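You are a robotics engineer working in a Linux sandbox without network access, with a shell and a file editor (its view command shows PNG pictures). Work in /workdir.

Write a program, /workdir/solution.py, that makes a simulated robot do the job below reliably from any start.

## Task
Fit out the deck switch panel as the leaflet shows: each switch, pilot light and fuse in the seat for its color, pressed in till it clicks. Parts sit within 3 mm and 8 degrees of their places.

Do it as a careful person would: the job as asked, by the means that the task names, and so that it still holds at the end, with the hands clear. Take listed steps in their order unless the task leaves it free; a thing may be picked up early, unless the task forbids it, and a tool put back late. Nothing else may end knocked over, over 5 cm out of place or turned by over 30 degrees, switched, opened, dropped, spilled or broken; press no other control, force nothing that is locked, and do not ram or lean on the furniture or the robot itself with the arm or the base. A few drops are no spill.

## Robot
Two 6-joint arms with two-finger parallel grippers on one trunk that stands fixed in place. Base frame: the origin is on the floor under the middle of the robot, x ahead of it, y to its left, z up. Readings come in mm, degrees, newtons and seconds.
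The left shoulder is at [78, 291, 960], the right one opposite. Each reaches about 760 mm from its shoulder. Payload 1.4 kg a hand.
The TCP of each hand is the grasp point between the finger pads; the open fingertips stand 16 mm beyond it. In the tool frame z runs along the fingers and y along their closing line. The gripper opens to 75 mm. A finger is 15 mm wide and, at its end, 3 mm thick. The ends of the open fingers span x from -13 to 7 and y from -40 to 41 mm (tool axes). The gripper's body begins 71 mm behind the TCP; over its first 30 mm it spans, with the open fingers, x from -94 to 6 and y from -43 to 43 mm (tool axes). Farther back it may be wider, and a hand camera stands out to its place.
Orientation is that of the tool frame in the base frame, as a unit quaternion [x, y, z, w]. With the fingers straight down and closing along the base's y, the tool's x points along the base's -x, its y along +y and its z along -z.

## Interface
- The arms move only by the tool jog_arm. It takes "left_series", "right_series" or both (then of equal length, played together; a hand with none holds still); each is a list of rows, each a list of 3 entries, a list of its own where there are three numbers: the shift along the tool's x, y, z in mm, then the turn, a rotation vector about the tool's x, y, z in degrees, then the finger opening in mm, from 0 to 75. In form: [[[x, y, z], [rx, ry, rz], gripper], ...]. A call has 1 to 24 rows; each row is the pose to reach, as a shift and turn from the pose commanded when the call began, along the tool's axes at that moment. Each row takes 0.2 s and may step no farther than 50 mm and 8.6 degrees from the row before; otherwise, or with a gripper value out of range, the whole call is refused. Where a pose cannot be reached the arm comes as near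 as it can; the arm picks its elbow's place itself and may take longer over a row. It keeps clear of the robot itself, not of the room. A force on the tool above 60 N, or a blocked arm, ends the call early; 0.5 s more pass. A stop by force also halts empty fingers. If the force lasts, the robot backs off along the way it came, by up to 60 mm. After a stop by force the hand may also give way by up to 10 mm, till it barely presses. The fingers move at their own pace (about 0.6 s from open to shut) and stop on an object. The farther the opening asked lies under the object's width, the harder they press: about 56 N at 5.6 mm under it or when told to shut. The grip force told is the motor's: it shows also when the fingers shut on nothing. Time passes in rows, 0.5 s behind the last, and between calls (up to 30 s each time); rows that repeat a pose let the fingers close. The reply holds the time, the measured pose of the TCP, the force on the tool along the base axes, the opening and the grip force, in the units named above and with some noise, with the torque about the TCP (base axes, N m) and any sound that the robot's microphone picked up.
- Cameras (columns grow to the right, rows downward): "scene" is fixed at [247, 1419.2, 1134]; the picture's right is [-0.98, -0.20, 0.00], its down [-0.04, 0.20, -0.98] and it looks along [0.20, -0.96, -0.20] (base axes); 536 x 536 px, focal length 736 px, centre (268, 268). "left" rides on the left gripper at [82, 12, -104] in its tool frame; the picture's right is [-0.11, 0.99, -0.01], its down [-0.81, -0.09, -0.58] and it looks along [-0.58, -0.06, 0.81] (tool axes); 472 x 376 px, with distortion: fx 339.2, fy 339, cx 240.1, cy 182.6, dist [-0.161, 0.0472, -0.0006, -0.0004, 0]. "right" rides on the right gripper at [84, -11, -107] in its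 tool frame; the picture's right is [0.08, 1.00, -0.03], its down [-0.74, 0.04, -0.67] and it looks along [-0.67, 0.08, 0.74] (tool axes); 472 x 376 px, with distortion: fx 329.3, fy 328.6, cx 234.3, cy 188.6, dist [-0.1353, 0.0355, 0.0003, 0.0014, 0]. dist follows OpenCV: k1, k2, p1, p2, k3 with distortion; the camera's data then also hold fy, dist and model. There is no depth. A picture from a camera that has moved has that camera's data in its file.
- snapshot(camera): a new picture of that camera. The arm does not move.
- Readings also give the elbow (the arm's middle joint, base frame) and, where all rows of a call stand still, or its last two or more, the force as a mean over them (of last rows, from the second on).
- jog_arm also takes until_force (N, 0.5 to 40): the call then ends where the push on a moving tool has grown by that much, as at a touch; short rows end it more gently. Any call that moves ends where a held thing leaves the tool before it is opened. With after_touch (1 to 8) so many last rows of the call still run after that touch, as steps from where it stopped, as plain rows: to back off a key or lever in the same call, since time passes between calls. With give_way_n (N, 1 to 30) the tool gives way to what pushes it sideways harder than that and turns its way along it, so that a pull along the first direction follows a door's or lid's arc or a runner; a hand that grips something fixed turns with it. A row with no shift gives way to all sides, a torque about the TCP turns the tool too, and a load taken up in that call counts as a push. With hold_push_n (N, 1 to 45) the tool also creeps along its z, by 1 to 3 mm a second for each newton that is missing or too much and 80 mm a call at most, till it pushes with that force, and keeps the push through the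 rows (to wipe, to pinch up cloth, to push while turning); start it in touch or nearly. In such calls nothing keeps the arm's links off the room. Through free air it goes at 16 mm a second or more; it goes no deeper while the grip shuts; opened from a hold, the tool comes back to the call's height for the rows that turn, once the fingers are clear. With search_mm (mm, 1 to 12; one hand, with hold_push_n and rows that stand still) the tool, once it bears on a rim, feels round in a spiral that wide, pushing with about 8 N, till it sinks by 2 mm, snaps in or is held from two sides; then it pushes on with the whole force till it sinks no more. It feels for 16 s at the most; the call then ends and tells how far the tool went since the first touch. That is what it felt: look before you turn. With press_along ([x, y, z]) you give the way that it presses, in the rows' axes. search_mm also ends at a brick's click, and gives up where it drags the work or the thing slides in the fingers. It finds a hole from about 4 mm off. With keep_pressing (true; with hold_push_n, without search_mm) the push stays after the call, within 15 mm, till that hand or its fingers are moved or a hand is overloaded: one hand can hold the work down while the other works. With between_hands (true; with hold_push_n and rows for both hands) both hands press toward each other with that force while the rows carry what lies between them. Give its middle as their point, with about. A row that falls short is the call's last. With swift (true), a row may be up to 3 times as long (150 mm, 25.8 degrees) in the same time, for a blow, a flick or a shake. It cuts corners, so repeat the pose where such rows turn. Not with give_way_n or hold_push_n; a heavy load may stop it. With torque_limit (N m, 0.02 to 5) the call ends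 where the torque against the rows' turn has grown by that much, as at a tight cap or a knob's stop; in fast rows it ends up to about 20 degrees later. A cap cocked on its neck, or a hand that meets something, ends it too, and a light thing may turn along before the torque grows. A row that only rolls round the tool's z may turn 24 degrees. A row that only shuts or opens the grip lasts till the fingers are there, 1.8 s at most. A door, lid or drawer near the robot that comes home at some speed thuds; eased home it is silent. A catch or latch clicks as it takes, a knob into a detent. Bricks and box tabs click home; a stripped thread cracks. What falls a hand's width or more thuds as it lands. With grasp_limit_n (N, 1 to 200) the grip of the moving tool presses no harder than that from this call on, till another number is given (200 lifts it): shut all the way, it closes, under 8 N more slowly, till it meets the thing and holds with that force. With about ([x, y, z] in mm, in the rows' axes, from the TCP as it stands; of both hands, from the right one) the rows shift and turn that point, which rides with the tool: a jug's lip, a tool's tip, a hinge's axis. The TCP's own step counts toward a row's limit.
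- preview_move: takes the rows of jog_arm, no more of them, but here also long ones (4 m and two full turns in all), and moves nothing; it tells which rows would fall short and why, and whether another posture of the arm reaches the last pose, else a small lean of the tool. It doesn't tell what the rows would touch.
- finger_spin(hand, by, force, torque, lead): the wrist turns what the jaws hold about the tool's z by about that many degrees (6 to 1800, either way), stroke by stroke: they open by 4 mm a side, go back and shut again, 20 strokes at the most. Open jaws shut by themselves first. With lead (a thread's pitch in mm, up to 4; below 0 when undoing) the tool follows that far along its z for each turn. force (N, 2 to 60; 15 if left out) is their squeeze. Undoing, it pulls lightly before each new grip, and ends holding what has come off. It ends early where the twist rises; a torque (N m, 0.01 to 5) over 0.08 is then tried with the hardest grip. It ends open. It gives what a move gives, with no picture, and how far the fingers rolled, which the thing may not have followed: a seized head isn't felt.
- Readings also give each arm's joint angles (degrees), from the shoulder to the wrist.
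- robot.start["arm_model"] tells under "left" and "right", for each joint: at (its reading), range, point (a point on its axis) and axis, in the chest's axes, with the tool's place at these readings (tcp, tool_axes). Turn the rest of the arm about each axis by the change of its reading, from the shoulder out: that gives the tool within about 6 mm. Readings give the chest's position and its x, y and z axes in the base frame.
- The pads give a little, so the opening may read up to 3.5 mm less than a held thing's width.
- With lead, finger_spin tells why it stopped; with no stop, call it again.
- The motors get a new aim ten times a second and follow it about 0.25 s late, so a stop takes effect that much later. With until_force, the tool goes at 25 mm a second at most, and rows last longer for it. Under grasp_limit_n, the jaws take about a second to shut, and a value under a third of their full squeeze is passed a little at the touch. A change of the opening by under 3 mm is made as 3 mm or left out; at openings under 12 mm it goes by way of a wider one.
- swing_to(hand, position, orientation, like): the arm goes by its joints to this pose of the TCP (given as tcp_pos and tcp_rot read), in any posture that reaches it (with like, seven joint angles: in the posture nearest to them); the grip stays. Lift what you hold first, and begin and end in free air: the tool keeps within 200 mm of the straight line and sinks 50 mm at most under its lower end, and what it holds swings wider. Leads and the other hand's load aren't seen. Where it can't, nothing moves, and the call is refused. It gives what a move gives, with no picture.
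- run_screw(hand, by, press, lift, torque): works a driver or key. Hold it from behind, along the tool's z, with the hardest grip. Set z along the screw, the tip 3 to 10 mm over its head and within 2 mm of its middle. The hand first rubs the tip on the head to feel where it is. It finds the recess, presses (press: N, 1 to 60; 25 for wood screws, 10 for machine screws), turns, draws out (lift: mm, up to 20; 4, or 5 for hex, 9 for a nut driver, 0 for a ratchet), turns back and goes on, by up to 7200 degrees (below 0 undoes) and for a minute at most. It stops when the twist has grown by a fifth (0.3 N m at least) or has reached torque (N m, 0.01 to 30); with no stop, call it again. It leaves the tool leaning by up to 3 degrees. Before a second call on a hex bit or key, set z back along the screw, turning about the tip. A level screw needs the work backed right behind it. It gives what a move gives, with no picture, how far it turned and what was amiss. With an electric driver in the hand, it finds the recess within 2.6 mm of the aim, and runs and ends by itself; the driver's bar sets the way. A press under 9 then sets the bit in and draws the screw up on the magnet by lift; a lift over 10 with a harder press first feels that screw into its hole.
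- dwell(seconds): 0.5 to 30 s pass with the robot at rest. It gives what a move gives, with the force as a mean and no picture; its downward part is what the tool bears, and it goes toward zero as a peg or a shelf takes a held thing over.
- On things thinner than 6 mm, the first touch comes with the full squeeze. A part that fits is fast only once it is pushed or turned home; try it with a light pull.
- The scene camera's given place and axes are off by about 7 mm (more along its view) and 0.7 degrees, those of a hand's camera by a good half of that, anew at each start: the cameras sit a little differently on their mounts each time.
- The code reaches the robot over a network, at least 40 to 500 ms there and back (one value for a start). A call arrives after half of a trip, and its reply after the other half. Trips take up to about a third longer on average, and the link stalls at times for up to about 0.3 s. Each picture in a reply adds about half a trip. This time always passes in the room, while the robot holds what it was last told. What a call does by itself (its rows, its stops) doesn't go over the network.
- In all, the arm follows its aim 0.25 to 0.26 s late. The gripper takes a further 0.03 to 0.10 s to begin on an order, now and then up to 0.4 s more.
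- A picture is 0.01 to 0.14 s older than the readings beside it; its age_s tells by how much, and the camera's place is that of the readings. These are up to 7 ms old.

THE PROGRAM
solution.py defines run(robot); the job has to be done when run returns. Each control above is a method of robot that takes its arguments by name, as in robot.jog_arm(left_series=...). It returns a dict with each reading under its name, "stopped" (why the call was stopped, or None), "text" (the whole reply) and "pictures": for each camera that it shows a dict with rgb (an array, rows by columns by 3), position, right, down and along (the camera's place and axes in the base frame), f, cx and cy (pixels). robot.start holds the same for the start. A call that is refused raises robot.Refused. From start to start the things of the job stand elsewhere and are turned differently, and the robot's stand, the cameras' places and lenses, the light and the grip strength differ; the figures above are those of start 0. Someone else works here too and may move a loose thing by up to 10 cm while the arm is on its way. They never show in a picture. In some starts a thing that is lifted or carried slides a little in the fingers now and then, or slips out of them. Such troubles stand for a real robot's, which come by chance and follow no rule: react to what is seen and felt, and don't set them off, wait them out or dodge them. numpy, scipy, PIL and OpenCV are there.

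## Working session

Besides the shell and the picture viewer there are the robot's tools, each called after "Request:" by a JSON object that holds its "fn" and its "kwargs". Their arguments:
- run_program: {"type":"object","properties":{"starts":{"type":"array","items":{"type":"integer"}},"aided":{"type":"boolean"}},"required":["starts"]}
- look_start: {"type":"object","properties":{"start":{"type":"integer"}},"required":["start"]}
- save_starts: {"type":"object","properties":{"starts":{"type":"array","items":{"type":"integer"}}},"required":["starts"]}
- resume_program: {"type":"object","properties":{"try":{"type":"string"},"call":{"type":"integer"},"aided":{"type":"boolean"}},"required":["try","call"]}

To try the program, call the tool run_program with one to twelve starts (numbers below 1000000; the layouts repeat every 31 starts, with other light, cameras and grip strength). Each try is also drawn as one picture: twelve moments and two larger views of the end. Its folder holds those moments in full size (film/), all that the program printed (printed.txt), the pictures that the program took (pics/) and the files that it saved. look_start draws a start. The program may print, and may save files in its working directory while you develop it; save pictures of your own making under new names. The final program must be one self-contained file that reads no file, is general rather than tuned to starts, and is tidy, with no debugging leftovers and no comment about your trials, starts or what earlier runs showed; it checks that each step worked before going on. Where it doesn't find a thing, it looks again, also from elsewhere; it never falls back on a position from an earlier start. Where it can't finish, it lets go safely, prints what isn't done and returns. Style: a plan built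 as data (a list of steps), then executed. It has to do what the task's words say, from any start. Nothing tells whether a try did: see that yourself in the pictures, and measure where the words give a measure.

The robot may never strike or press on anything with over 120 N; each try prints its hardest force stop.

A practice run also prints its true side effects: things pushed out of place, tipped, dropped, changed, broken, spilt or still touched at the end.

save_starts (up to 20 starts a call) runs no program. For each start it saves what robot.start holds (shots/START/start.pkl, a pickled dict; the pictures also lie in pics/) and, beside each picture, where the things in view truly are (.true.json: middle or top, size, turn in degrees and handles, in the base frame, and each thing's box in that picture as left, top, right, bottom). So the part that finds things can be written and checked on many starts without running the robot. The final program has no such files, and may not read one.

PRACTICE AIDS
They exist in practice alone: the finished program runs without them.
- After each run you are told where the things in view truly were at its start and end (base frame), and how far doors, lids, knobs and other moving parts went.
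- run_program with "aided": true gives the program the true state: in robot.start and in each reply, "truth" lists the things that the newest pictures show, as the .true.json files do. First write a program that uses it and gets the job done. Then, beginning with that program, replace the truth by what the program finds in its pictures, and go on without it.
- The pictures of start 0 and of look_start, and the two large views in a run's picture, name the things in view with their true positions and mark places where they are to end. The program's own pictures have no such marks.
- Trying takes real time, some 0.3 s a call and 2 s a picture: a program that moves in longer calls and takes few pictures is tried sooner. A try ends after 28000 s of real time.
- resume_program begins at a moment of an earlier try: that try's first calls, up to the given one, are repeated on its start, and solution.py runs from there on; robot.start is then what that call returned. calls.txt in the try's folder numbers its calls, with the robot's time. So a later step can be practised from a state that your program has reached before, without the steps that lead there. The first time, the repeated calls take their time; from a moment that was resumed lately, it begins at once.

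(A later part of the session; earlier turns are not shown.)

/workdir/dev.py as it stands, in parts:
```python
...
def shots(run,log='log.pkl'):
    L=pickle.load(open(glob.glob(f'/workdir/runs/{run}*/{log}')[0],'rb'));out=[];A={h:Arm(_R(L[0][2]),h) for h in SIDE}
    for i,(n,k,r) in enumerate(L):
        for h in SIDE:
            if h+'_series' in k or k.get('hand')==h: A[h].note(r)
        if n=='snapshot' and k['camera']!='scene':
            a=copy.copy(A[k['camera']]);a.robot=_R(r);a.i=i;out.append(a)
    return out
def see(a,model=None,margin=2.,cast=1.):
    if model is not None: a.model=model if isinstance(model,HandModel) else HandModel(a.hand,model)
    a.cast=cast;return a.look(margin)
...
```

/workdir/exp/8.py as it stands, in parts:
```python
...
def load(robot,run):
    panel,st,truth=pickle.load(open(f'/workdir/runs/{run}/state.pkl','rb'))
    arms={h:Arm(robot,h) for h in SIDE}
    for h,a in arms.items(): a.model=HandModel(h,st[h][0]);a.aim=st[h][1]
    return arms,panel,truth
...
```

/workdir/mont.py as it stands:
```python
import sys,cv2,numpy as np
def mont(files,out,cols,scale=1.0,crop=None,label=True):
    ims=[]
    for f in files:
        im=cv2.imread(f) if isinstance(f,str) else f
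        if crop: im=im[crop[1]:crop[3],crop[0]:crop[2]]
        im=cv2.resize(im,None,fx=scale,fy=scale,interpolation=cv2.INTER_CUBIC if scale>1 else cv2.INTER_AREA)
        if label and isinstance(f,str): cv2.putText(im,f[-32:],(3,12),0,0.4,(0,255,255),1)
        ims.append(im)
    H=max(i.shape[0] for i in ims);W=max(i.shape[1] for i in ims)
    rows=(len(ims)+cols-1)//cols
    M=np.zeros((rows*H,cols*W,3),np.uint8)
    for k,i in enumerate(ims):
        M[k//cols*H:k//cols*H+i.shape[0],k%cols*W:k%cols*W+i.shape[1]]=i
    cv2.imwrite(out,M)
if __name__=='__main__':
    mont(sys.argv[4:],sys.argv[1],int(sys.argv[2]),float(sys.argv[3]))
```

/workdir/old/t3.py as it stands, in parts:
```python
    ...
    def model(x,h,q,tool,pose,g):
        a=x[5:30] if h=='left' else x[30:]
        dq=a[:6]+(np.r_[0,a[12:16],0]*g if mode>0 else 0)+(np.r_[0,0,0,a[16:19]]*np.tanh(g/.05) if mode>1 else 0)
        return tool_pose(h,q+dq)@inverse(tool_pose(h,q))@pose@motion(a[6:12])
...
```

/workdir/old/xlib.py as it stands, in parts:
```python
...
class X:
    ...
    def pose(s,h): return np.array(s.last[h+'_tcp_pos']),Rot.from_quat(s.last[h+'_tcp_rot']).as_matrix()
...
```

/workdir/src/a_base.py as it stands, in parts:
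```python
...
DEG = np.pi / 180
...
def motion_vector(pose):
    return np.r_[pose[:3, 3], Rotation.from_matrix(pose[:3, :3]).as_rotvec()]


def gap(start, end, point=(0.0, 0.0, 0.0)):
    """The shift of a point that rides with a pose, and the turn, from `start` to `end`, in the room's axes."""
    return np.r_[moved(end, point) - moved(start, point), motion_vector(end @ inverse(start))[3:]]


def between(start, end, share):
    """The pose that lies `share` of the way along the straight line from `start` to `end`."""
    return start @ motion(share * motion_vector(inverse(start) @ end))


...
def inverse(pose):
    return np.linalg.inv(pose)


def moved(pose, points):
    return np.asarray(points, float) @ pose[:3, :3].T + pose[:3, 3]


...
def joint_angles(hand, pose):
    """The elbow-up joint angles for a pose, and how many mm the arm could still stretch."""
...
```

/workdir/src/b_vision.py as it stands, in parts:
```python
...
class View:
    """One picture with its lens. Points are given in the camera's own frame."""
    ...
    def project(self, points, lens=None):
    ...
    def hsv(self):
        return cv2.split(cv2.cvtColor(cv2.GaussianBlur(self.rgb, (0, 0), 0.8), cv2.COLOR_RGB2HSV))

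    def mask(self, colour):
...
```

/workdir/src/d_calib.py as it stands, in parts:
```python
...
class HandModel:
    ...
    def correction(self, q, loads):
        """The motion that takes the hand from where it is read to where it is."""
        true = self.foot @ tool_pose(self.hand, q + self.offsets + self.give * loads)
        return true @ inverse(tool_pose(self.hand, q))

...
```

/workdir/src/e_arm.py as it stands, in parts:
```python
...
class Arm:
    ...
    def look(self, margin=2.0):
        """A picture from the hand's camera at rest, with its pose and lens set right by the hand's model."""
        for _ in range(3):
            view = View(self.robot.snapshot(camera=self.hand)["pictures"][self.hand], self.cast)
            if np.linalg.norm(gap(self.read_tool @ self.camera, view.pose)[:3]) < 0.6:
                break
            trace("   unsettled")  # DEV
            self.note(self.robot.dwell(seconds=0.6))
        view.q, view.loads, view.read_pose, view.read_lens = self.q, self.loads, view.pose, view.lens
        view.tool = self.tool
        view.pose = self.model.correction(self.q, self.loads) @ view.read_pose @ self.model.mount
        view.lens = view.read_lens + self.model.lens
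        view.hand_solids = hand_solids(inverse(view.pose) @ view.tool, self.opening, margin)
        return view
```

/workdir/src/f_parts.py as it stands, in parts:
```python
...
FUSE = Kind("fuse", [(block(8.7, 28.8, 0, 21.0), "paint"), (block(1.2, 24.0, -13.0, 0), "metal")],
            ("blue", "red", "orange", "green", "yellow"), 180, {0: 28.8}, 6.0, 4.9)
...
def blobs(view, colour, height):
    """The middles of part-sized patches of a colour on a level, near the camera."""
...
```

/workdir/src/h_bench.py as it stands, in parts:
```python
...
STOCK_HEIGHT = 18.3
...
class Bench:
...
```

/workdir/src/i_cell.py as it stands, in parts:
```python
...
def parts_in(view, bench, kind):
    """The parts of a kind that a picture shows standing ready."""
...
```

```bash
cd /workdir && cat src/f_parts.py src/h_bench.py
```

```text
# ---------------------------------------------------------------------------
# The parts, and finding them in pictures
# ---------------------------------------------------------------------------

@dataclass(eq=False)
class Kind:
    """A kind of part. Its z points out of the seat; its origin is where it bears on the seat."""
    name: str
    bodies: list
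    colours: tuple
    symmetry: int   # the least turn about z, in degrees, that is taken to change nothing
    grips: dict     # the hand's heading in degrees: the width between the fingers
    tips: float     # how far over the origin the fingertips stay
    rise: float     # how far over the panel's face the seat lies

    def __post_init__(self):
        self.hull = Solid(np.vstack([solid.corners for solid, _ in self.bodies]))
        self.foot, self.top = self.hull.corners[:, 2].min(), self.hull.corners[:, 2].max()
        self.head = np.array([0.0, 0.0, self.top / 2])


def rocker_half(sign):
    profile = (0, 3.6), (0, 11.1), (15.1, 3.6), (15.1, 14.3)
    return Solid([(sign * x, y, z) for y in (-9.7, 9.7) for x, z in profile])


FUSE = Kind("fuse", [(block(8.7, 28.8, 0, 21.0), "paint"), (block(1.2, 24.0, -13.0, 0), "metal")],
            ("blue", "red", "orange", "green", "yellow"), 180, {0: 28.8}, 6.0, 4.9)
LIGHT = Kind("light", [(lathed((15, 3.4), (15, 10.4), (13.7, 12.35), (11.1, 13.5)), "paint"),
                       (lathed((16.8, 0), (16.8, 3.4)), "metal"),
                       (lathed((10, 0), (10, -12.8), (7.8, -14)), "black")],
             ("green", "yellow", "red"), 15, {0: 15.0}, 3.0, 0.0)
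SWITCH = Kind("switch", [(rocker_half(1), "paint"), (rocker_half(-1), "paint"),
                         (block(36.8, 24.8, 0, 3.6), "black"), (block(31.9, 20.1, -18.3, 0), "black")],
              ("black", "white", "red"), 180, {0: 19.4, 90: 30.2}, 4.8, 0.0)


@dataclass(eq=False)
class Part:
    """A part, at its pose in the room or, while it is held, in the tool's frame."""
    kind: Kind
    colour: str
    scale: float
    pose: np.ndarray = None
    doubt: np.ndarray = None    # covariance of the pose, about the head
    sunk: bool = False          # its foot is in a hole
    column: int = None          # the seat that it stands in
    home: bool = False
    merit: float = 0.0

    @property
    def body(self):
        return self.pose @ sized(self.scale)

    @property
    def head(self):
        return moved(self.body, self.kind.head)

    def layers(self, eye):
        """Its bodies in sight with their colours, the farthest from `eye` first."""
        def distance(body):
            heights = body[0].corners[:, 2]
            return abs(eye[2] - np.clip(eye[2], heights.min(), heights.max()))

        return [(solid, self.colour if finish == "paint" else finish)
                for solid, finish in sorted(self.kind.bodies, key=distance, reverse=True)
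                if solid.middle[2] > 0 or not self.sunk]

    def outline(self, eye):
        """The edges that show against something of another colour."""
        layers = self.layers(eye)
        from_eye = shift(*-eye)
        edges = [np.zeros((0, 9))]
        for solid, finish in layers:
            if finish == "metal":
                continue
            rows = solid.outline(eye)
            for other, other_finish in layers:
                if other is not solid:
                    rays = rows[:, :3] - eye
                    lost = (other.hides(from_eye, 3 * rays, 0.2) if other_finish == finish
                            else other.hides(from_eye, rays, -0.1))
                    rows = rows[~lost]
            edges.append(rows)
        return np.vstack(edges)


def spreads(*deviations):
    """A covariance from deviations in mm along, and in degrees about, the three axes."""
    return np.diag(np.r_[deviations[:3], DEG * np.array(deviations[3:])] ** 2)


def match_patches(view, part, body, reach):
    """How well the part's colours cover the picture's (0 to 1), and at which shift in pixels.

    `body` is its scaled pose in the camera's frame."""
    middle = moved(body, [0, 0, (part.kind.foot + part.kind.top) / 2])
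    half = int(27 * part.scale * view.lens[0] / max(middle[2], 40)) + 4
    centre = np.round(view.project(middle))
    patches, whole = {}, 0
    for solid, finish in part.layers(inverse(body)[:3, 3]):
        cover = view.cover(solid, body, centre - half, (2 * half + 1,) * 2)
        patches = {name: patch * (1 - cover) for name, patch in patches.items()}
        patches[finish] = patches.get(finish, 0) + cover
        whole = whole | cover
    around = cv2.dilate(whole, np.ones((half // 6 * 2 + 1,) * 2)) - patches.pop("metal", 0)
    patches.pop("white", None)

    def overlap(image, patch):
        corner = centre - half - reach
        window = cv2.warpAffine(image, np.c_[np.eye(2), -corner], (2 * (half + reach) + 1,) * 2)
        return cv2.matchTemplate(window, np.float32(patch), cv2.TM_CCORR)

    common = either = area = 1e-6
    for finish, patch in patches.items():
        both = overlap(view.mask(finish), patch)
        common, area = common + both, area + patch.sum()
        either = either + overlap(view.clear, patch) + overlap(view.mask(finish), around) - both
    scores = common / np.maximum(either, 0.7 * area + 1)
    row, column = np.unravel_index(scores.argmax(), scores.shape)
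    return scores[row, column], np.array([column, row]) - reach


def best_match(view, part, poses, reach):
    """The part at that one of the poses, slid level by up to `reach` mm, where its colours match best."""
    back = inverse(view.pose)
    bodies = [back @ pose @ sized(part.scale) for pose in poses]
    reach = int(reach * view.lens[0] / max(bodies[0][2, 3], 60)) + 1
    matches = [match_patches(view, part, body, reach) for body in bodies]
    best = int(np.argmax([score for score, _ in matches]))
    start, up = moved(bodies[best], part.kind.head), back[:3, 2]
    ray = view.rays(view.project(start) + matches[best][1])[0]
    body = shift(*(ray * (start @ up) / (ray @ up) - start)) @ bodies[best]
    return replace(part, pose=view.pose @ body @ sized(1 / part.scale), merit=match_patches(view, part, body, 1)[0])


def blobs(view, colour, height):
    """The middles of part-sized patches of a colour on a level, near the camera."""
    cell = 2.5
    xs, ys = (view.pose[axis, 3] + np.arange(-340, 341, cell) for axis in (0, 1))
    plan, seen = level_plan(view, view.mask(colour), xs, ys, height)
    plan = np.float32(plan * seen)
    plan = cv2.GaussianBlur(plan, (0, 0), 8 / cell) - cv2.GaussianBlur(plan, (0, 0), 24 / cell)
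    return [(xs[i], ys[j]) for i, j in np.argwhere((plan > 0.15) & (plan == cv2.dilate(plan, np.ones((7, 7)))))]


def fit_part(view, part, frame=np.eye(4), reaches=(4, 2.5, 2), solids=()):
    """The part with its edges fitted to the picture, and the share of them that was found.

    `frame` is where the frame of its pose lies in the room."""
    root = np.linalg.cholesky(part.doubt)
    into_camera, pivot = inverse(view.pose) @ frame, shift(*part.head)
    about_head = inverse(pivot) @ part.pose

    def place(values):
        return into_camera @ pivot @ motion(root @ values) @ about_head @ sized(part.scale)

    fit = fit_edges(view, place, np.ones(6), [(part.outline, view.light, reach, 0.5) for reach in reaches], solids)
    if fit.doubt is None:
        return part, 0.0
    view.fits = getattr(view, "fits", []) + [fit]  # DEV
    return replace(part, pose=pivot @ motion(root @ fit.values) @ about_head, doubt=root @ fit.doubt @ root.T), fit.share


def colour_seen(view, part):
    """The name of the colour that the picture shows on the part's painted bodies."""
    body, size = inverse(view.pose) @ part.body, view.gray.shape[::-1]
    painted = np.zeros(size[::-1], np.uint8)
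    for solid, finish in replace(part, colour="paint").layers(inverse(body)[:3, 3]):
        painted[view.cover(solid, body, np.zeros(2), size) > 0] = finish == "paint"
    painted = cv2.erode(painted, np.ones((3, 3))) * view.clear > 0
    if painted.sum() < 20:
        return None
    hue, saturation, _ = cv2.cvtColor(np.median(view.rgb[painted], axis=0)[None, None], cv2.COLOR_RGB2HSV)[0, 0]
    view.said = hue, saturation, _  # DEV
    if "black" in part.kind.colours and saturation < 0.4:
        return "black" if view.mask("black")[painted].mean() > 0.5 else "white"
    return min((name for name in part.kind.colours if name in PAINTS), key=lambda name: hue_gap(hue, PAINTS[name][0]))


# ---------------------------------------------------------------------------
# The work place, and routes for the parts across it
# ---------------------------------------------------------------------------

PANEL_BOX = Solid(list(itertools.product((PANEL_FRONT, PANEL_BACK), (-PANEL_HALF, PANEL_HALF), (-PANEL_HEIGHT, 0))))
STOCK_HEIGHT = 18.3
PAD = np.array([-1.5, 0.0, 10.0])
LEANS = range(8, 57, 2)
ROOM_TO_GRIP = 16.0


@dataclass(eq=False)
class Place:
    """Where a part stands or may be stood: a seat of the panel (with its column) or a spot on the table."""
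    pose: np.ndarray
    column: int = None


@dataclass
class Leg:
    """One arm takes a part, with the tool at `grasp` in the part's frame, and stands it at `target`."""
    arm: Arm
    grasp: np.ndarray
    width: float
    target: Place
    cost: float


class Bench:
    def __init__(self, panel):
        self.frame, self.scale = upright(*panel[:4]), panel[4]
        self.panel = self.frame @ sized(self.scale)
        self.table = panel[2] - PANEL_HEIGHT * self.scale
        self.cruise = panel[2] + 80
        self.parts = []

    def seat(self, kind, column):
        return Place(self.frame @ shift(*self.scale * np.array([ROW[kind.name], COLUMNS[column], kind.rise])), column)

    def filled(self):
        return {(part.kind.name, part.column) for part in self.parts if part.column is not None}

    def off_panel(self, x, y):
        """How far a spot lies outside the panel's outline."""
        local = moved(inverse(self.panel), [x, y, 0])
        return self.scale * max(PANEL_FRONT - local[0], local[0] - PANEL_BACK, abs(local[1]) - PANEL_HALF)

    def is_clear(self, skin, tool, taken):
        """Whether a hand with this skin keeps off the table, the panel and all parts but `taken`."""
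        points = moved(tool, skin)
        margins = np.clip(0.04 * np.linalg.norm(skin - PAD, axis=1) - 1, 0, 4)
        obstacles = [(PANEL_BOX, self.panel, 0.0)] + [
            (part.kind.hull, part.body, 1.5) for part in self.parts
            if part is not taken and np.linalg.norm(part.head - tool[:3, 3]) < 200]
        for solid, pose, least in obstacles:
            distances = (moved(inverse(pose), points) @ solid.planes[:, :3].T + solid.planes[:, 3]).max(axis=1)
            if (distances < np.maximum(margins, least)).any():
                return False
        return bool((points[:, 2] > self.table + margins).all())

    def free_spots(self, hand, count=2):
        """Spots of bare table within easy reach of an arm."""
        def room(spot):
            return min([self.off_panel(*spot) - 20, 90] + [np.hypot(*(part.head[:2] - spot)) for part in self.parts])

        spots = sorted(itertools.product(range(440, 359, -20), SIDE[hand] * np.arange(220, 441, 20)), key=room, reverse=True)
        chosen = []
        for spot in spots:
            if room(spot) > 50 and all(np.hypot(*np.subtract(spot, other)) > 50 for other in chosen):
                chosen.append(spot)
        return chosen[:count]


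class Router:
    """Finds the way of a part to its seat. Where no arm has both in reach with one grip, it is put down between."""

    def __init__(self, bench, arms, part):
        self.bench, self.arms, self.part = bench, arms, part
        self.grasps = [(self.grasp(heading, lean), width * part.scale, lean)
                       for heading, width in part.kind.grips.items() for lean in LEANS]
        self.skins = {(arm, width): arm.skin(width + ROOM_TO_GRIP)
                      for arm in arms for width in {width for _, width, _ in self.grasps}}
        self.known = {}

    def grasp(self, heading, lean):
        tool = pointing(0, lean * DEG)
        lowest = moved(tool, FINGER_TIP.corners)[:, 2].min()
        return turn(2, heading * DEG) @ shift(-moved(tool, PAD)[0], 0, self.part.kind.tips * self.part.scale - lowest) @ tool

    def hold(self, place, arm, number):
        """The easiest way round to have grasp `number` at a place: its cost and the part's turn."""
        if (place, arm, number) not in self.known:
            grasp, width, _ = self.grasps[number]
            options = []
            for angle in DEG * np.arange(0, 360, self.part.kind.symmetry):
                tool = place.pose @ turn(2, angle) @ grasp
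                spare = arm.spare(shift(z=18) @ tool)
                if spare >= 0:
                    options.append((4 / (spare + 3) + joint_angles(arm.hand, tool)[0][5] ** 2 / 2, angle))
            self.known[place, arm, number] = next(
                (option for option in sorted(options) if self.bench.is_clear(
                    self.skins[arm, width], place.pose @ turn(2, option[1]) @ grasp, self.part)), None)
        return self.known[place, arm, number]

    def leg(self, source, target):
        legs = []
        for arm, (number, (grasp, width, lean)) in itertools.product(self.arms, enumerate(self.grasps)):
            take = self.hold(source, arm, number)
            put = take and self.hold(target, arm, number)
            if put:
                cost = 4 + take[0] + put[0] + ((lean - 18) / 15) ** 2
                legs.append(Leg(arm, turn(2, take[1]) @ grasp, width,
                                replace(target, pose=target.pose @ turn(2, put[1] - take[1])), cost))
        return min(legs, key=lambda leg: leg.cost, default=None)

    def route(self, goal, stops):
        """The cheapest list of legs, by way of at most two of the stops."""
        start = Place(self.part.pose, self.part.column)
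        best = None
        for count in range(3):
            if best and route_cost(best) < 5 * (count + 1):
                break
            for middle in itertools.permutations(stops, count):
                places = [start, *middle, goal]
                legs = list(itertools.takewhile(bool, map(self.leg, places, places[1:])))
                if len(legs) > count and (not best or route_cost(legs) < route_cost(best)):
                    best = legs
        return best


def route_cost(legs):
    return sum(leg.cost for leg in legs)
```

```bash
cd /workdir && cat src/i_cell.py src/z_main.py
```

```text
# ---------------------------------------------------------------------------
# Looking the work over
# ---------------------------------------------------------------------------

PANEL_GREY = np.array([0.975, 1.0, 1.025])
STOCK_SIDE = {FUSE: "right", LIGHT: "right", SWITCH: "left"}
# x, y (for the left arm; mirrored for the right), height over the table, lean
LOOKOUTS = ((340, 420, 180, 0), (470, 450, 160, 10), (560, 400, 140, 26), (470, 330, 160, 8),
            (570, 290, 140, 26), (470, 200, 160, 10), (340, 180, 180, 0), (340, 300, 180, 0))


def park(arm):
    if np.linalg.norm(gap(arm.tool, arm.rest)[:3]) > 30:
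        arm.move(arm.rest, 35)


def tour(arm, panel, count=18):
    """Views of the panel from postures that differ as much as they can."""
    frame, poses = upright(*panel[:4]), []
    for x, y, z, yaw, lean in itertools.product((-140, -90, -40, 10), (-140, -70, 0, 70, 140), (50, 80),
                                                range(-75, 76, 25), (0, 15, 30, 42)):
        pose = frame @ shift(x, y, z) @ pointing(yaw * DEG, lean * DEG)
        sight = unit(moved(inverse(pose), frame[:3, 3]) - arm.camera[:3, 3])
        if sight @ [-0.45, 0, 0.893] > 0.96 and arm.spare(pose) > 12:
            poses.append(pose)
    postures = np.array([joint_angles(arm.hand, pose)[0] for pose in poses])
    postures = (postures - postures.mean(axis=0)) / postures.std(axis=0)
    chosen = [np.linalg.norm(postures, axis=1).argmin()]
    while len(chosen) < count:
        chosen.append(np.linalg.norm(postures[:, None] - postures[chosen], axis=2).min(axis=1).argmax())
    return [poses[number] for number in chosen]


def find_panel(arm, guess):
    """Look, from one place after another, till all six columns of the panel are in the picture."""
    guess = np.array(guess, float)
    for x, y in ((0, 0), (10, 25), (-30, -25), (0, 70), (0, -70), (-60, 40), (-60, -40), (-20, 120), (-20, -120)):
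        pose = shift(guess[0] - 70 + x, guess[1] + 25 * SIDE[arm.hand] + y, guess[2] + 115)
        arm.move(within_reach(arm, pose @ pointing(-10 * DEG * SIDE[arm.hand], 20 * DEG), 12))
        view = arm.look(5)
        fit, columns = search_panel(view, guess[2])
        trace("search", columns)  # DEV
        if columns == 6:
            return view, fit
        if fit:
            guess[:2] = (view.pose @ fit.pose)[:2, 3]
    raise Setback("the panel was not found")


def within_reach(arm, pose, spare=0.0):
    """The pose, drawn in toward the arm's foot as far as needed."""
    inward = unit((arm_foot(arm.hand) - moved(pose, -np.array(HAND))) * [1, 1, 0])
    for distance in range(0, 200, 3):
        if arm.spare(shift(*distance * inward) @ pose) >= spare:
            return shift(*distance * inward) @ pose
    return pose


def measure_up(arms):
    """Find the panel and calibrate both hands and their cameras on it."""
    sightings, panel = [], None
    for arm in arms:
        arm.swing(arm.model.readings_at(arm.rest))
    for arm in arms:
        view, fit = find_panel(arm, (555, 80, 785) if panel is None else panel[:3])
        if panel is None:
            pose = view.pose @ fit.pose
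            panel = np.r_[pose[:3, 3], yaw_of(pose), np.linalg.norm(pose[:3, 0])]
        tints = []
        for pose in [None] + tour(arm, panel):
            if pose is not None:
                arm.move(pose, 35)
                rough = len(tints) < 5
                view = arm.look(5 if rough else 3)
                offsets = itertools.product((-12, 0, 12) if rough else (0,), repeat=2)
                fit = max((fit_panel(view, Bench(panel).panel @ shift(*offset), (14, 10, 6, 4, 2, 2))
                           for offset in offsets), key=lambda fit: fit.matched - 0.5 * fit.seen)
            if fit.share > 0.75 and fit.matched > 80:
                sightings.append(Sighting(arm.hand, view, fit))
                tints.append(panel_tint(view, fit))
                models, panel = calibrate(sightings, {each.hand: each.model for each in arms}, panel, 2 + len(tints) // 12)
                for each in arms:
                    each.model = models[each.hand]
        park(arm)
        if len(tints) < 8:
            raise Setback("the panel was not seen well enough")
        arm.cast = np.median(tints, axis=0) / PANEL_GREY
    trace("panel", panel, len(sightings), "chi", np.percentile([np.linalg.norm(x.misfit(models[x.hand], panel)) for x in sightings], [50, 90, 100]))  # DEV
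    save_state(panel, arms)  # DEV
    return Bench(panel)


def parts_in(view, bench, kind):
    """The parts of a kind that a picture shows standing ready."""
    found, height = [], bench.table + STOCK_HEIGHT * bench.scale
    for colour in kind.colours:
        sample_part = Part(kind, colour, bench.scale, doubt=spreads(5, 5, 1.5, 0.3, 0.3, 8), sunk=kind is not SWITCH)
        spots = blobs(view, "black", height - 5) if kind is SWITCH else blobs(view, colour, height + kind.top / 2)
        for x, y in spots:
            if bench.off_panel(x, y) < 12 or np.linalg.norm(view.pose[:3, 3] - [x, y, height]) > 400:
                continue
            poses = [upright(x, y, height, yaw * DEG) for yaw in range(0, kind.symmetry, 15)]
            rough = best_match(view, sample_part, poses, 12)
            if rough.merit < 0.55:
                continue
            part, share = max((fit_part(view, replace(rough, pose=rough.pose @ turn(2, angle * DEG)))
                               for angle in ((0,) if kind is LIGHT else (0, -12, 12))), key=lambda result: result[1])
            part.merit = share * match_patches(view, part, inverse(view.pose) @ part.body, 1)[0]
            if share > 0.7 and part.merit > 0.5 and colour_seen(view, part) == colour:
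                found.append(part)
    return found


def survey(arm, bench, kinds, round_number):
    """Look over an arm's side of the table and renew the list of loose parts there."""
    arm.grip, found = 75.0, []
    aside = 30 * min(round_number, 1) * np.array([np.cos(2.4 * round_number), np.sin(2.4 * round_number)])
    for x, y, height, lean in LOOKOUTS:
        pose = shift(x + aside[0], y * SIDE[arm.hand] + aside[1], bench.table + height) @ pointing(0, lean * DEG)
        arm.move(within_reach(arm, pose, 8), 35)
        view = arm.look(3)
        for kind in kinds:
            found += parts_in(view, bench, kind)
    bench.parts = [part for part in bench.parts if part.column is not None or part.kind not in kinds]
    for part in sorted(found, key=lambda part: -part.merit):
        if all(np.linalg.norm(part.head - other.head) > 24 for other in bench.parts):
            bench.parts.append(part)
            trace("  found", part.kind.name, part.colour, part.pose[:3, 3], round(yaw_of(part.pose) / DEG), round(part.merit, 2), [(o.kind.name[0] + o.colour[0], round(o.merit, 2)) for o in found if np.linalg.norm(part.head - o.head) < 24])  # DEV


# ---------------------------------------------------------------------------
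# Taking a part and setting it in
# ---------------------------------------------------------------------------

FEELS = (0, -2, 2, 0, -4, 4, -1, 1, -6, 6)
PRESSES = (9, 12, 15, 18, 21, 24, 27, 30, 33, 36)


class Carry:
    """One leg of a part's route."""

    def __init__(self, bench, part, leg):
        self.bench, self.part, self.leg, self.arm = bench, part, leg, leg.arm
        self.held = None            # the part in the tool's frame
        self.fix = np.eye(4)        # from where the panel is reckoned to where this hand last saw it
        self.depth = -part.kind.foot * part.scale

    def aloft(self, tool, back=0.0):
        """A pose at cruising height over a tool pose, `back` mm short of it."""
        pose = shift(*turn(2, yaw_of(tool))[:2, 0] * -back, max(self.bench.cruise - tool[2, 3], 0)) @ tool
        return within_reach(self.arm, pose)

    def sight_panel(self, view):
        back = inverse(view.pose)
        solids = [(part.kind.hull, back @ part.body, 2.0) for part in self.bench.parts if part.column is not None]
        if self.held:
            solids.append((self.held.kind.hull, back @ view.tool @ self.held.body, 2.0))
        fit = fit_panel(view, self.fix @ self.bench.panel, (6, 4, 2, 2), (1.2, 1.2, 1.2, 0.003, 0.003, 0.003),
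                        self.bench.filled(), solids)
        if fit.share > 0.6 and fit.matched > 12:
            self.fix = view.pose @ fit.pose @ inverse(self.bench.panel)
        trace("   panel %.2f %d" % (fit.share, fit.seen), short(gap(self.leg.target.pose, self.fix @ self.leg.target.pose)))  # DEV

    def sight_part(self, first=False):
        """Look whether the part still stands where it did, and refine its pose."""
        view, part = self.arm.look(), self.part
        guess = replace(part, doubt=part.doubt + spreads(0.6, 0.6, 0.4, 0.1, 0.1, 0.3))
        if part.column is not None:
            self.sight_panel(view)
            seat = self.fix @ self.bench.seat(part.kind, part.column).pose
            guess = replace(part, pose=shift(*gap(part.pose, seat)[:3]) @ part.pose, doubt=spreads(0.6, 0.6, 0.5, 1, 1, 1.5))
        elif first:
            guess = best_match(view, replace(part, doubt=spreads(4, 4, 1.5, 0.3, 0.3, 4)), [part.pose], 10)
        seen, share = fit_part(view, guess)
        score = match_patches(view, seen, inverse(view.pose) @ seen.body, 1)[0]
        trace("   part %.2f %.2f" % (share, score), short(gap(part.pose, seen.pose)))  # DEV
        if share < 0.55 or (first and colour_seen(view, seen) != part.colour):
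            raise Setback("the part is not where it was")
        part.pose, part.doubt = seen.pose, seen.doubt

    def sight_held(self, view):
        """Check that the part is still in the fingers, and how it sits in them."""
        if abs(self.arm.opening - self.leg.width - 1.5) > 6.5:
            raise Setback("the part is not in the fingers")
        guess = replace(self.held, doubt=self.held.doubt + spreads(0.3, 0.2, 0.3, 0.1, 0.5, 0.1))
        seen, share = fit_part(view, guess, view.tool)
        trace("   held %.2f w %.1f" % (share, self.arm.opening), short(motion_vector(self.leg.grasp @ seen.pose)))  # DEV
        if share < 0.5:
            raise Setback("the part has slid in the fingers")
        self.held = seen

    def take(self):
        arm, part, grasp = self.arm, self.part, self.leg.grasp
        arm.grip = self.leg.width + 34
        arm.move(self.aloft(part.pose @ grasp, 50), 35)
        arm.move(within_reach(arm, shift(*turn(2, yaw_of(part.pose @ grasp))[:2, 0] * -35, 60) @ part.pose @ grasp))
        self.sight_part(first=True)
        arm.grip = self.leg.width + ROOM_TO_GRIP
        arm.move(shift(z=26) @ part.pose @ grasp, 15)
        self.sight_part()
        arm.move(shift(z=1) @ part.pose @ grasp, 6)
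        self.sight_part()
        arm.home_in(part.pose @ grasp, PAD, (0.9, 0.8, 1.5))
        self.sight_part()
        trace("  at part", arm.tries, short(gap(part.pose @ grasp, arm.tool, PAD)))  # DEV
        arm.set_grip(0.0)
        free = np.array([1, 0, 1, 0, 1, 0])
        into_tool = np.kron(np.eye(2), arm.tool[:3, :3].T) * free[:, None]
        self.held = replace(part, pose=motion(free * motion_vector(inverse(arm.tool) @ part.pose @ grasp)) @ inverse(grasp),
                            doubt=into_tool @ part.doubt @ into_tool.T + spreads(0.3, 0.5, 0.3, 0.5, 1, 0.5),
                            sunk=False, column=None)
        self.bench.parts.remove(part)
        arm.move(shift(z=self.depth + 10) @ arm.tool, 6)
        self.sight_held(arm.look())
        arm.move(self.aloft(arm.tool), 15)

    def over_target(self, height, ahead=0.0):
        """The tool's pose that holds the part `height` over its place."""
        tool = self.fix @ shift(z=height) @ self.leg.target.pose @ inverse(self.held.pose)
        return shift(*turn(2, yaw_of(tool))[:2, 0] * ahead) @ tool

    @property
    def offset(self):
        """Where the held part is, from its place."""
        return gap(self.fix @ self.leg.target.pose, self.arm.tool @ self.held.pose)

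    def inspect(self):
        view = self.arm.look()
        self.sight_held(view)
        if self.leg.target.column is not None:
            self.sight_panel(view)

    def bring(self):
        self.fix = np.eye(4)
        self.arm.move(self.aloft(self.over_target(0)))
        self.arm.move(within_reach(self.arm, self.over_target(self.depth + 24)), 15)
        self.inspect()

    def bear_down(self, height, force):
        pose = shift(*self.landing) @ self.over_target(height)
        self.arm.push(pose, self.held.pose[:3, 3], force)
        trace("   push", force, short(self.offset), self.arm.force, self.arm.clicked)  # DEV

    def enter(self):
        """Lower the part's foot into its hole; where it lands on the rim, try a little before and beyond."""
        arm, foot = self.arm, moved(self.held.pose, -self.depth * UP)
        for ahead in FEELS:
            arm.move(self.over_target(self.depth + 5, ahead), 6)
            self.inspect()
            arm.home_in(self.over_target(self.depth + 3, ahead), foot, (0.6, 1.2, 1.5))
            trace("  hover", ahead, arm.tries, short(self.offset))  # DEV
            arm.move(self.over_target(self.depth - 6, ahead), 2.5)
            trace("   down", short(self.offset), arm.force)  # DEV
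            self.landing = self.offset[:2]
            if self.offset[2] > self.depth - 4:
                self.bear_down(self.offset[2], 6)
            if self.offset[2] < self.depth - 4:
                return
            arm.move(shift(z=self.depth + 3 - self.offset[2]) @ arm.tool, 4)
        raise Setback("the part does not go into its hole")

    def lower(self):
        self.landing = self.offset[:2]
        self.arm.move(shift(*self.landing) @ self.over_target(0), 3)
        trace("   lowered", short(self.offset), self.arm.force)  # DEV
        self.landing = self.offset[:2]
        self.bear_down(0, 3)

    def press(self):
        for force in PRESSES:
            if self.arm.clicked:
                break
            self.bear_down(0, force)
        trace("  PRESSED", self.part.kind.name, force, self.arm.clicked)  # DEV

    def let_go(self):
        arm, target = self.arm, self.leg.target
        self.bear_down(0, 0)
        arm.set_grip(self.leg.width + ROOM_TO_GRIP)
        self.bench.parts.append(replace(self.held, pose=target.pose, doubt=spreads(2, 2, 1, 0.3, 0.3, 2), column=target.column,
                                        sunk=target.column is not None, home=arm.clicked))
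        self.held = None
        arm.move(shift(z=26) @ arm.tool, 6)
        arm.move(self.aloft(arm.tool, 20))

    def run(self, last):
        self.take()
        self.bring()
        self.arm.clicked = False
        if self.leg.target.column is not None:
            self.enter()
        self.lower()
        if last:
            self.press()
        self.let_go()


# ---------------------------------------------------------------------------
# The plan
# ---------------------------------------------------------------------------

LEAFLET = {FUSE: ("blue", "red", "orange", "green", "yellow", "yellow"),
           LIGHT: ("green", "yellow", "green", "red", "yellow", "red"),
           SWITCH: ("black", "black", "white", "red", "white", "red")}


@dataclass
class Step:
    kind: Kind
    colour: str
    column: int

    def __str__(self):
        return f"{self.colour} {self.kind.name} in seat {self.column + 1}"


class Job:
    def __init__(self, robot):
        self.robot = robot
        self.arms = {hand: Arm(robot, hand) for hand in SIDE}
        self.bench = measure_up(list(self.arms.values()))
        self.surveys = 0

    def call_on(self, arm):
        for other in self.arms.values():
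            if other is not arm:
                park(other)

    def look_over(self, hand):
        self.call_on(self.arms[hand])
        survey(self.arms[hand], self.bench, [kind for kind in STOCK_SIDE if STOCK_SIDE[kind] == hand], self.surveys // 2)
        self.surveys += 1

    def stops(self, part):
        bench, kind = self.bench, part.kind
        if kind is not SWITCH:
            return [bench.seat(kind, column) for column, colour in enumerate(LEAFLET[kind])
                    if colour != part.colour and (kind.name, column) not in bench.filled()]
        height = bench.table - kind.foot * part.scale
        return [Place(upright(x, y, height, yaw * DEG)) for x, y in bench.free_spots("left") for yaw in (-45, 45)]

    def is_done(self, step):
        return any(part.home and (part.kind, part.column) == (step.kind, step.column) for part in self.bench.parts)

    def advance(self, step):
        """Move a part of the step's kind and colour one leg toward its seat."""
        goal = self.bench.seat(step.kind, step.column)
        routes = [(part, Router(self.bench, list(self.arms.values()), part).route(goal, self.stops(part)))
                  for part in self.bench.parts if (part.kind, part.colour, part.home) == (step.kind, step.colour, False)]
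        routes = [(part, legs) for part, legs in routes if legs]
        if not routes:
            raise Setback("no such part is in sight and reach")
        part, legs = min(routes, key=lambda route: route_cost(route[1]))
        trace(step, part.pose[:3, 3], [(leg.arm.hand, round(np.arccos(-leg.grasp[2, 2]) / DEG), round(leg.width), leg.target.column) for leg in legs])  # DEV
        self.call_on(legs[0].arm)
        Carry(self.bench, part, legs[0]).run(last=len(legs) == 1)

    def carry_out(self, step):
        for _ in range(4):
            self.advance(step)
            if self.is_done(step):
                return True
        raise Setback("not done")


def run(robot):
    job = Job(robot)
    plan = [Step(kind, colour, column) for kind, colours in LEAFLET.items() for column, colour in enumerate(colours)]
    for hand in SIDE:
        job.look_over(hand)
    for step in plan:
        job.carry_out(step)
```

```bash
cd /workdir && cat runs/021_start5/trace.txt | cut -c1-220 | tail -32; cat > t30.py <<'E'
exec(open('dev.py').read())
panel,st,_=pickle.load(open('runs/021_start5/state.pkl','rb'))
bench=Bench(panel)
ims=[]
for a in shots('021'):
    if a.i>108 and a.hand=='right':
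        a.robot.dwell=lambda seconds,a=a:a.robot.start
        v=see(a,st['right'][0],3,st['right'][2])
        h=bench.table+STOCK_HEIGHT*bench.scale
        print(a.i,np.array(blobs(v,'blue',h+10)).round(),[(p.colour,p.pose[:2,3].round(),round(p.merit,2)) for p in parts_in(v,bench,FUSE) if p.colour=='blue'])
        im=v.rgb[...,::-1].clip(0,255).astype(np.uint8).copy()
        im2=im.copy();im2[v.mask('blue')>0]=(255,0,255)
        ims.append(im[::-1,::-1]);ims.append(im2[::-1,::-1])
cv2.imwrite('v/a.png',np.vstack([np.hstack(ims[i:i+4]) for i in (6,10)]))
E
python t30.py
```

```text
#124   found switch white [492.2 364.4 757.2] 156 0.86 [('sw', 0.72), ('sw', 0.78), ('sw', 0.79), ('sw', 0.86), ('sw', 0.82), ('sw', 0.65)]
#129    unsettled
#131    unsettled
#133    unsettled
#138    unsettled
#140    unsettled
#142    unsettled
#151   found light red [ 457.4 -387.8  756.5] 0 0.93 [('lr', 0.63), ('lr', 0.81), ('lr', 0.93), ('lr', 0.88)]
#151   found fuse red [ 610.1 -298.   757. ] 30 0.85 [('fr', 0.85), ('fr', 0.83), ('fr', 0.82), ('fr', 0.82), ('lr', 0.58)]
#151   found light red [ 502.7 -361.1  756.5] 0 0.85 [('lr', 0.59), ('lr', 0.79), ('lr', 0.85), ('lr', 0.81), ('lr', 0.72)]
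#151   found fuse orange [ 528.6 -263.2  756.7] 29 0.83 [('fo', 0.51), ('fo', 0.83), ('fo', 0.78), ('fo', 0.77)]
#151   found fuse green [ 564.5 -324.9  757. ] 30 0.81 [('fg', 0.78), ('fg', 0.81), ('fg', 0.75)]
#151   found fuse yellow [ 573.7 -236.9  756.9] 31 0.81 [('ly', 0.61), ('ly', 0.61), ('fy', 0.81), ('fy', 0.81)]
#151   found fuse yellow [ 491.  -201.7  756.9] 31 0.78 [('fy', 0.55), ('fy', 0.54), ('fy', 0.78), ('ly', 0.51)]
#151   found light green [ 431.1 -236.9  756.6] 1 0.77 [('lg', 0.77), ('lg', 0.66), ('lg', 0.72)]
#151   found light yellow [ 466.4 -298.7  757. ] 0 0.77 [('ly', 0.75), ('ly', 0.77), ('ly', 0.73), ('ly', 0.52)]
#151   found light green [ 420.2 -326.   756.7] 0 0.76 [('lg', 0.6), ('lg', 0.76), ('lg', 0.72)]
#151   found light yellow [ 383.6 -263.5  757.1] 0 0.73 [('ly', 0.67), ('ly', 0.73), ('ly', 0.59)]
#151 !! CRASH Traceback (most recent call last):
  File "solution.py", line 1469, in run
    try: _run(Logged(robot))
         ~~~~^^^^^^^^^^^^^^^
  File "solution.py", line 1445, in run
    job.carry_out(step)
    ~~~~~~~~~~~~~^^^^^^
  File "solution.py", line 1433, in carry_out
    self.advance(step)
    ~~~~~~~~~~~~^^^^^^
  File "solution.py", line 1425, in advance
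    raise Setback("no such part is in sight and reach")
<run_path>.Setback: no such part is in sight and reach

127 [[ 541. -164.]] []
   unsettledTraceback (most recent call last):
  File "/workdir/t30.py", line 8, in <module>
    v=see(a,st['right'][0],3,st['right'][2])
  File "<string>", line 20, in see
  File "/workdir/src/e_arm.py", line 160, in look
    self.note(self.robot.dwell(seconds=0.6))
    ~~~~~~~~~^^^^^^^^^^^^^^^^^^^^^^^^^^^^^^^
  File "/workdir/src/e_arm.py", line 30, in note
    told = shift(*reply[self.hand + "_tcp_pos"])
                  ~~~~~^^^^^^^^^^^^^^^^^^^^^^^^
KeyError: 'right_tcp_pos'
```

```bash
cd /workdir && cat > t31.py <<'E'
exec(open('dev.py').read())
for a in shots('021'):
    v=View(a.robot.start['pictures'][a.hand])
    print(a.i,a.hand,motion_vector(inverse(a.read_tool@a.camera)@v.pose)*[1,1,1,1/DEG,1/DEG,1/DEG],(a.q/DEG).round(), round(joint_angles(a.hand,a.read_tool)[1]))
print(a.robot.start.keys(), a.robot.start['text'])
E
python t31.py | awk 'NR%3==0 || NR>45'
```

```text
9 left [ 0.09 -0.46  0.21  0.04 -0.08  0.03] [ 44.  52.  56.  57. 115.  65.] 35
15 left [-0.11 -0.36  0.07 -0.   -0.05 -0.02] [ 46.  29.  99.  32. 127.  64.] 135
21 left [-0.06 -0.43  0.08 -0.13 -0.09 -0.11] [  5.  39.  90.  31.  49. -64.] 111
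27 left [-0.07 -0.82  0.33 -0.13 -0.12 -0.07] [ 25.  38.  78.  51.  77. -50.] 80
34 left [-0.24 -0.02  0.14 -0.02 -0.08 -0.04] [36. 35. 83. 46. 97. 34.] 92
40 left [-0.31 -0.23  0.13 -0.   -0.08 -0.02] [ 37.  46.  78.  30. 124.  54.] 79
46 left [-0.37 -0.5  -0.4  -0.02 -0.07 -0.03] [ 52.  41.  78.  45. 129.  72.] 80
56 right [ 0.24 -0.43 -0.34  0.01 -0.    0.02] [39. 52. 46. 64. 99. 28.] 21
62 right [ 0.07 -0.37 -0.26 -0.05 -0.01 -0.01] [ 16.  53.  58.  46.  56. -51.] 37
68 right [ 0.14 -0.28 -0.56 -0.05 -0.01  0.05] [ 23.  21. 112.  20.  59. -44.] 177
75 right [ 0.61 -0.21 -0.47 -0.01 -0.02 -0.06] [ 33.  19. 126.  -5.  96.   5.] 228
82 right [ 0.33 -0.3  -0.31 -0.03 -0.04 -0.1 ] [ 46.  27. 103.  19. 120.  37.] 150
88 right [ 0.52 -0.24 -0.25 -0.05 -0.02  0.05] [ 24.  35.  86.  41.  68. -48.] 100
95 right [ 0.05 -0.13 -0.39 -0.04  0.03  0.01] [ 33.  56.  61.  31.  64. -34.] 43
101 right [ 0.42 -0.09 -0.32 -0.03 -0.03  0.05] [ 29.  38.  93.  19.  62. -38.] 118
103 right [ 0.21  0.   -0.34  0.01 -0.05  0.01] [36. 53. 53. 61. 94.  9.] 30
105 right [ 0.41 -0.07 -0.12 -0.02 -0.02 -0.03] [ 37.  50.  73.  17.  82. -11.] 67
107 right [ 0.3  -0.18 -0.39 -0.01 -0.01  0.01] [ 27.  16. 121.   5.  76. -18.] 209
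110 left [-0.08 -0.24 -0.14 -0.   -0.07  0.02] [-21.  16.  99.  62.  89. -21.] 136
112 left [-0.21 -0.36 -0.11 -0.   -0.08  0.05] [-20.  38.  70.  59.  85. -20.] 62
114 left [-0.13 -0.34  0.02  0.02 -0.08 -0.02] [-13.  40.  74.  38.  83. -12.] 69
116 left [-0.07 -0.25 -0.19  0.01 -0.03 -0.01] [-5. 33. 78. 58. 88. -5.] 80
118 left [ 0.04 -0.33 -0.06 -0.06 -0.06 -0.01] [ 1. 39. 74. 37. 89.  1.] 70
120 left [ 0.04 -0.24 -0.23  0.03  0.03 -0.16] [13. 34. 78. 57. 91. 13.] 78
122 left [-0.26 -0.27 -0.06  0.02 -0.04  0.03] [20. 15. 99. 62. 88. 20.] 138
124 left [-0.17 -0.27 -0.01  0.01 -0.03  0.03] [ -1.  11. 105.  61.  89.  -1.] 155
127 right [ 0.41  0.01 -0.28 -0.03 -0.03 -0.01] [-19.  19.  96.  67.  92. -20.] 126
129 right [ 0.47 -0.33 -0.23  0.01 -0.03  0.04] [-18.  41.  66.  66.  89. -19.] 52
131 right [ 0.47 -0.33 -0.23  0.01 -0.03  0.04] [-18.  41.  66.  66.  89. -19.] 52
133 right [ 0.47 -0.33 -0.23  0.01 -0.03  0.04] [-18.  41.  66.  66.  89. -19.] 52
136 right [ 0.12 -0.41 -0.19  0.02 -0.01 -0.05] [-11.  44.  67.  46.  87. -11.] 54
138 right [ 0.31 -0.37 -0.49  0.   -0.01 -0.  ] [-3. 37. 72. 65. 91. -4.] 66
140 right [ 0.31 -0.37 -0.49  0.   -0.01 -0.  ] [-3. 37. 72. 65. 91. -4.] 66
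142 right [ 0.31 -0.37 -0.49  0.   -0.01 -0.  ] [-3. 37. 72. 65. 91. -4.] 66
145 right [ 0.34  0.   -0.22 -0.02 -0.05 -0.01] [ 2. 44. 66. 46. 92.  1.] 53
147 right [ 0.25 -0.37 -0.34  0.03 -0.04  0.02] [14. 38. 70. 64. 94. 13.] 62
149 right [ 0.26 -0.09 -0.13 -0.03  0.04  0.02] [21. 19. 95. 68. 91. 20.] 124
151 right [ 0.12 -0.14 -0.26  0.01  0.03  0.02] [  1.  14. 101.  66.  92.   0.] 143
dict_keys(['stopped', 'text', 'taken', 'pictures']) taken
```

```bash
cd /workdir && python - <<'E'
p='src/e_arm.py';s=open(p).read()
s=s.replace('''            if np.linalg.norm(gap(self.read_tool @ self.camera, view.pose)[:3]) < 0.6:
                break
''','''            if np.linalg.norm(gap(self.read_tool @ self.camera, view.pose)[:3]) < 1.2:
                self.camera = between(self.camera, inverse(self.read_tool) @ view.pose, 0.1)
                break
''')
s=s.replace('''        view.tool = self.tool
        view.pose = self.model.correction(self.q, self.loads) @ view.read_pose @ self.model.mount
''','''        view.pose = self.model.correction(self.q, self.loads) @ view.read_pose @ self.model.mount
        view.tool = view.pose @ inverse(self.camera @ self.model.mount)
''')
open(p,'w').write(s)
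E
sed -i 's/for i in (6,10)/for i in (8,16)/' t30.py; python t30.py
```

```text
127 [[ 541. -164.]] []
129 [] []
131 [] []
133 [] []
136 [] []
138 [[ 540. -169.]] []
140 [[ 538. -174.]] [('blue', array([ 538., -174.]), np.float64(0.52))]
142 [[ 540. -169.]] []
145 [] []
147 [[ 543. -173.]] []
149 [[ 543. -174.]] []
151 [] []
```

View /workdir/v/a.png

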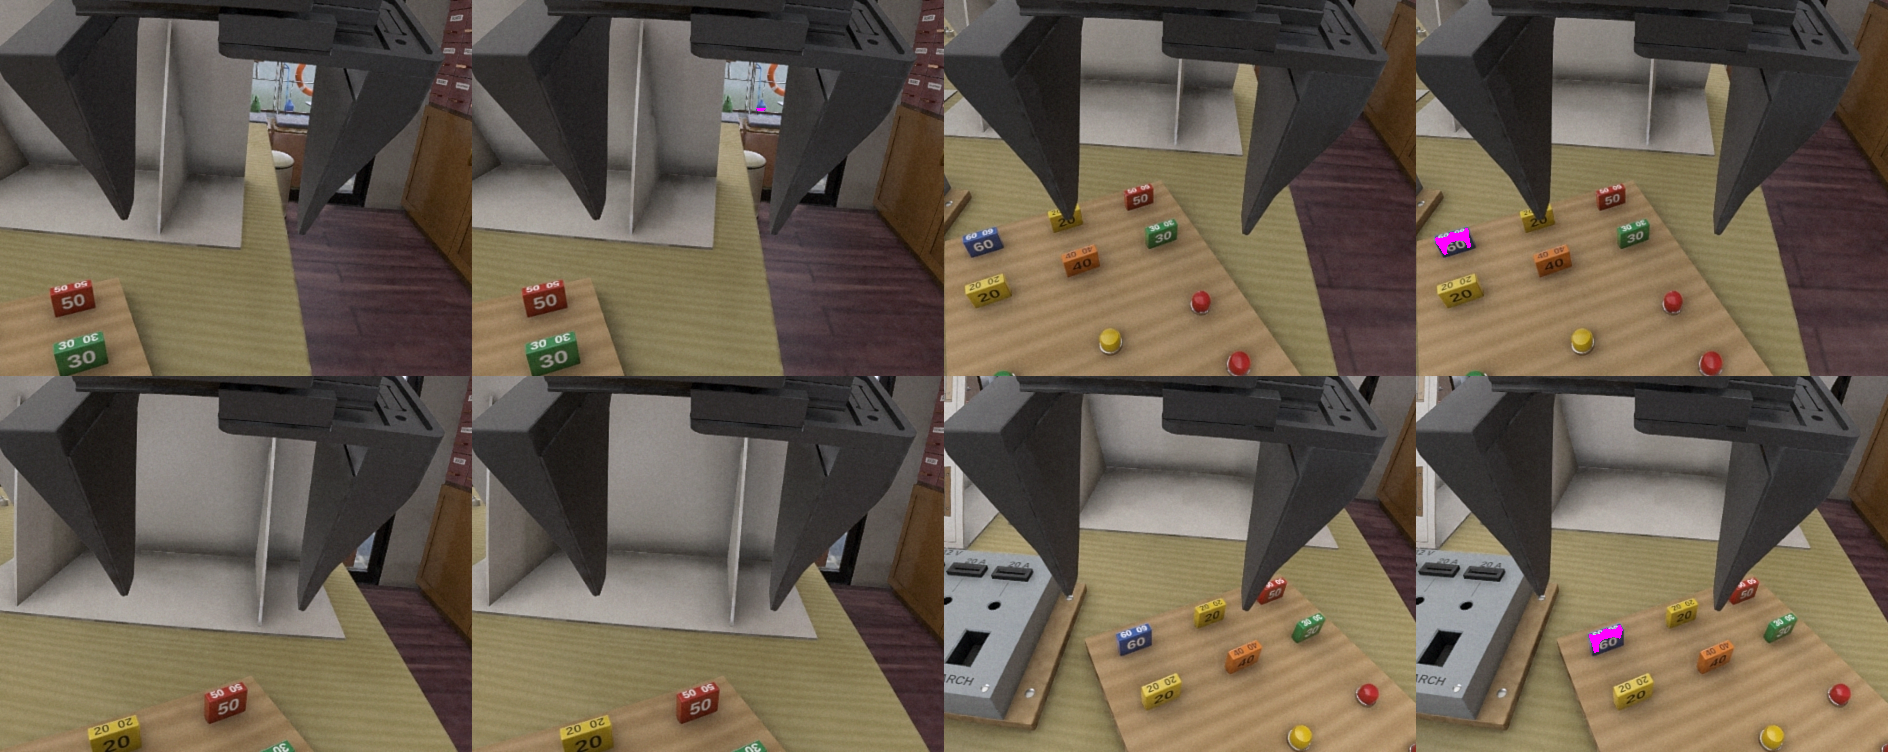

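```bash
cd /workdir && cat > t30.py <<'E'
exec(open('dev.py').read())
panel,st,_=pickle.load(open('runs/021_start5/state.pkl','rb'))
bench=Bench(panel)
print(st['right'][2])
for a in shots('021'):
    if a.i==147:
        v=see(a,st['right'][0],3,st['right'][2])
        h=bench.table+STOCK_HEIGHT*bench.scale
        c=v.project(moved(inverse(v.pose),[539,-175,h+10])).astype(int)
        for ch in (v.hsv[0],v.hsv[1]*100,v.hsv[1]*v.hsv[2]):
            print(ch[c[1]-16:c[1]+17:3,c[0]-21:c[0]+22:3].round().astype(int))
E
python t30.py; ls shots | tr '\n' ' '
```

```text
[1.02 1.02 0.96]
[[ 34  32  34  32  33  31  33  31  32  31  28  18  23  31  34]
 [ 34  33  33  32  33  32  30  29  18 277 237 234 273  28  33]
 [ 34  33  33  32  30  24 340 248 248 253 234 234 251  25  32]
 [ 33  33  26 329 245 268 261 278 344  19 241 233 240  12  33]
 [ 32  29 280 238 260 342   9 334 351 352 236 235 232 336  33]
 [ 33  33 274 238 320 338 344 253 253 233 227 225 225 257  30]
 [ 34  31 265 239 247 262 240 229 225 225 224 224 224 229  31]
 [ 33  32 253 232 229 226 226 223 223 226 231 225 224 227  31]
 [ 33  31 235 226 226 224 225 222 222 227 236 272  17  29  33]
 [ 33  32 229 223 228 227 230 226 230  10  31  32  34  36  37]
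 [ 35  32  19 227 235 272  20  30  33  35  36  38  40  43  43]]
[[38 37 37 37 37 37 39 37 39 35 29 20 25 39 41]
 [36 36 37 38 38 38 36 30 18 14 30 36 16 35 41]
 [39 38 40 38 35 27 15 24 19 12 32 34 23 26 38]
 [39 39 29 11 17 10 13  8  7  9 17 33 28 17 37]
 [42 37 18 33 13  7  9  7  7  4 29 39 39 10 37]
 [41 36 16 28  5  7  7 16 11 31 48 51 47 18 34]
 [39 34 17 30 15  9 23 44 48 44 39 28 47 32 33]
 [37 33 17 40 44 47 49 54 44 20 14 14 27 30 30]
 [38 32 27 44 37 26 23 52 50 19 11  7 13 28 38]
 [39 35 24 36 15 15 14 28 19 10 29 36 39 40 38]
 [39 39 17 40 16  6 14 28 35 39 39 36 36 36 35]]
[[58 56 54 53 51 50 50 48 46 42 30 16 23 51 57]
 [56 52 51 49 47 45 41 31 15  8 18 24 11 42 57]
 [58 52 49 44 36 23  9 13 14 10 24 27 19 32 55]
 [54 51 29  7  9  6  9  7  6 12 14 26 25 22 56]
 [55 45 10 21 10  6 12  7  8  6 23 33 37 13 56]
 [55 45 10 20  5  6  9 13 12 28 46 55 64 25 50]
 [57 47 12 23 13  9 19 38 51 61 65 54 76 46 47]
 [58 49 12 32 38 48 66 87 75 41 31 28 50 42 45]
 [60 47 24 54 56 51 50 86 83 39 20 11 19 44 61]
 [59 52 30 61 31 32 28 44 29 14 45 57 58 58 56]
 [60 60 24 57 29 10 22 44 54 60 59 55 53 52 51]]
0 1 10 11 12 13 14 15 16 17 18 19 2 20 21 22 23 24 25 26 27 28 29 3 30 31 32 33 34 35 36 4 5 6 62 67 7 8 9 98 
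```

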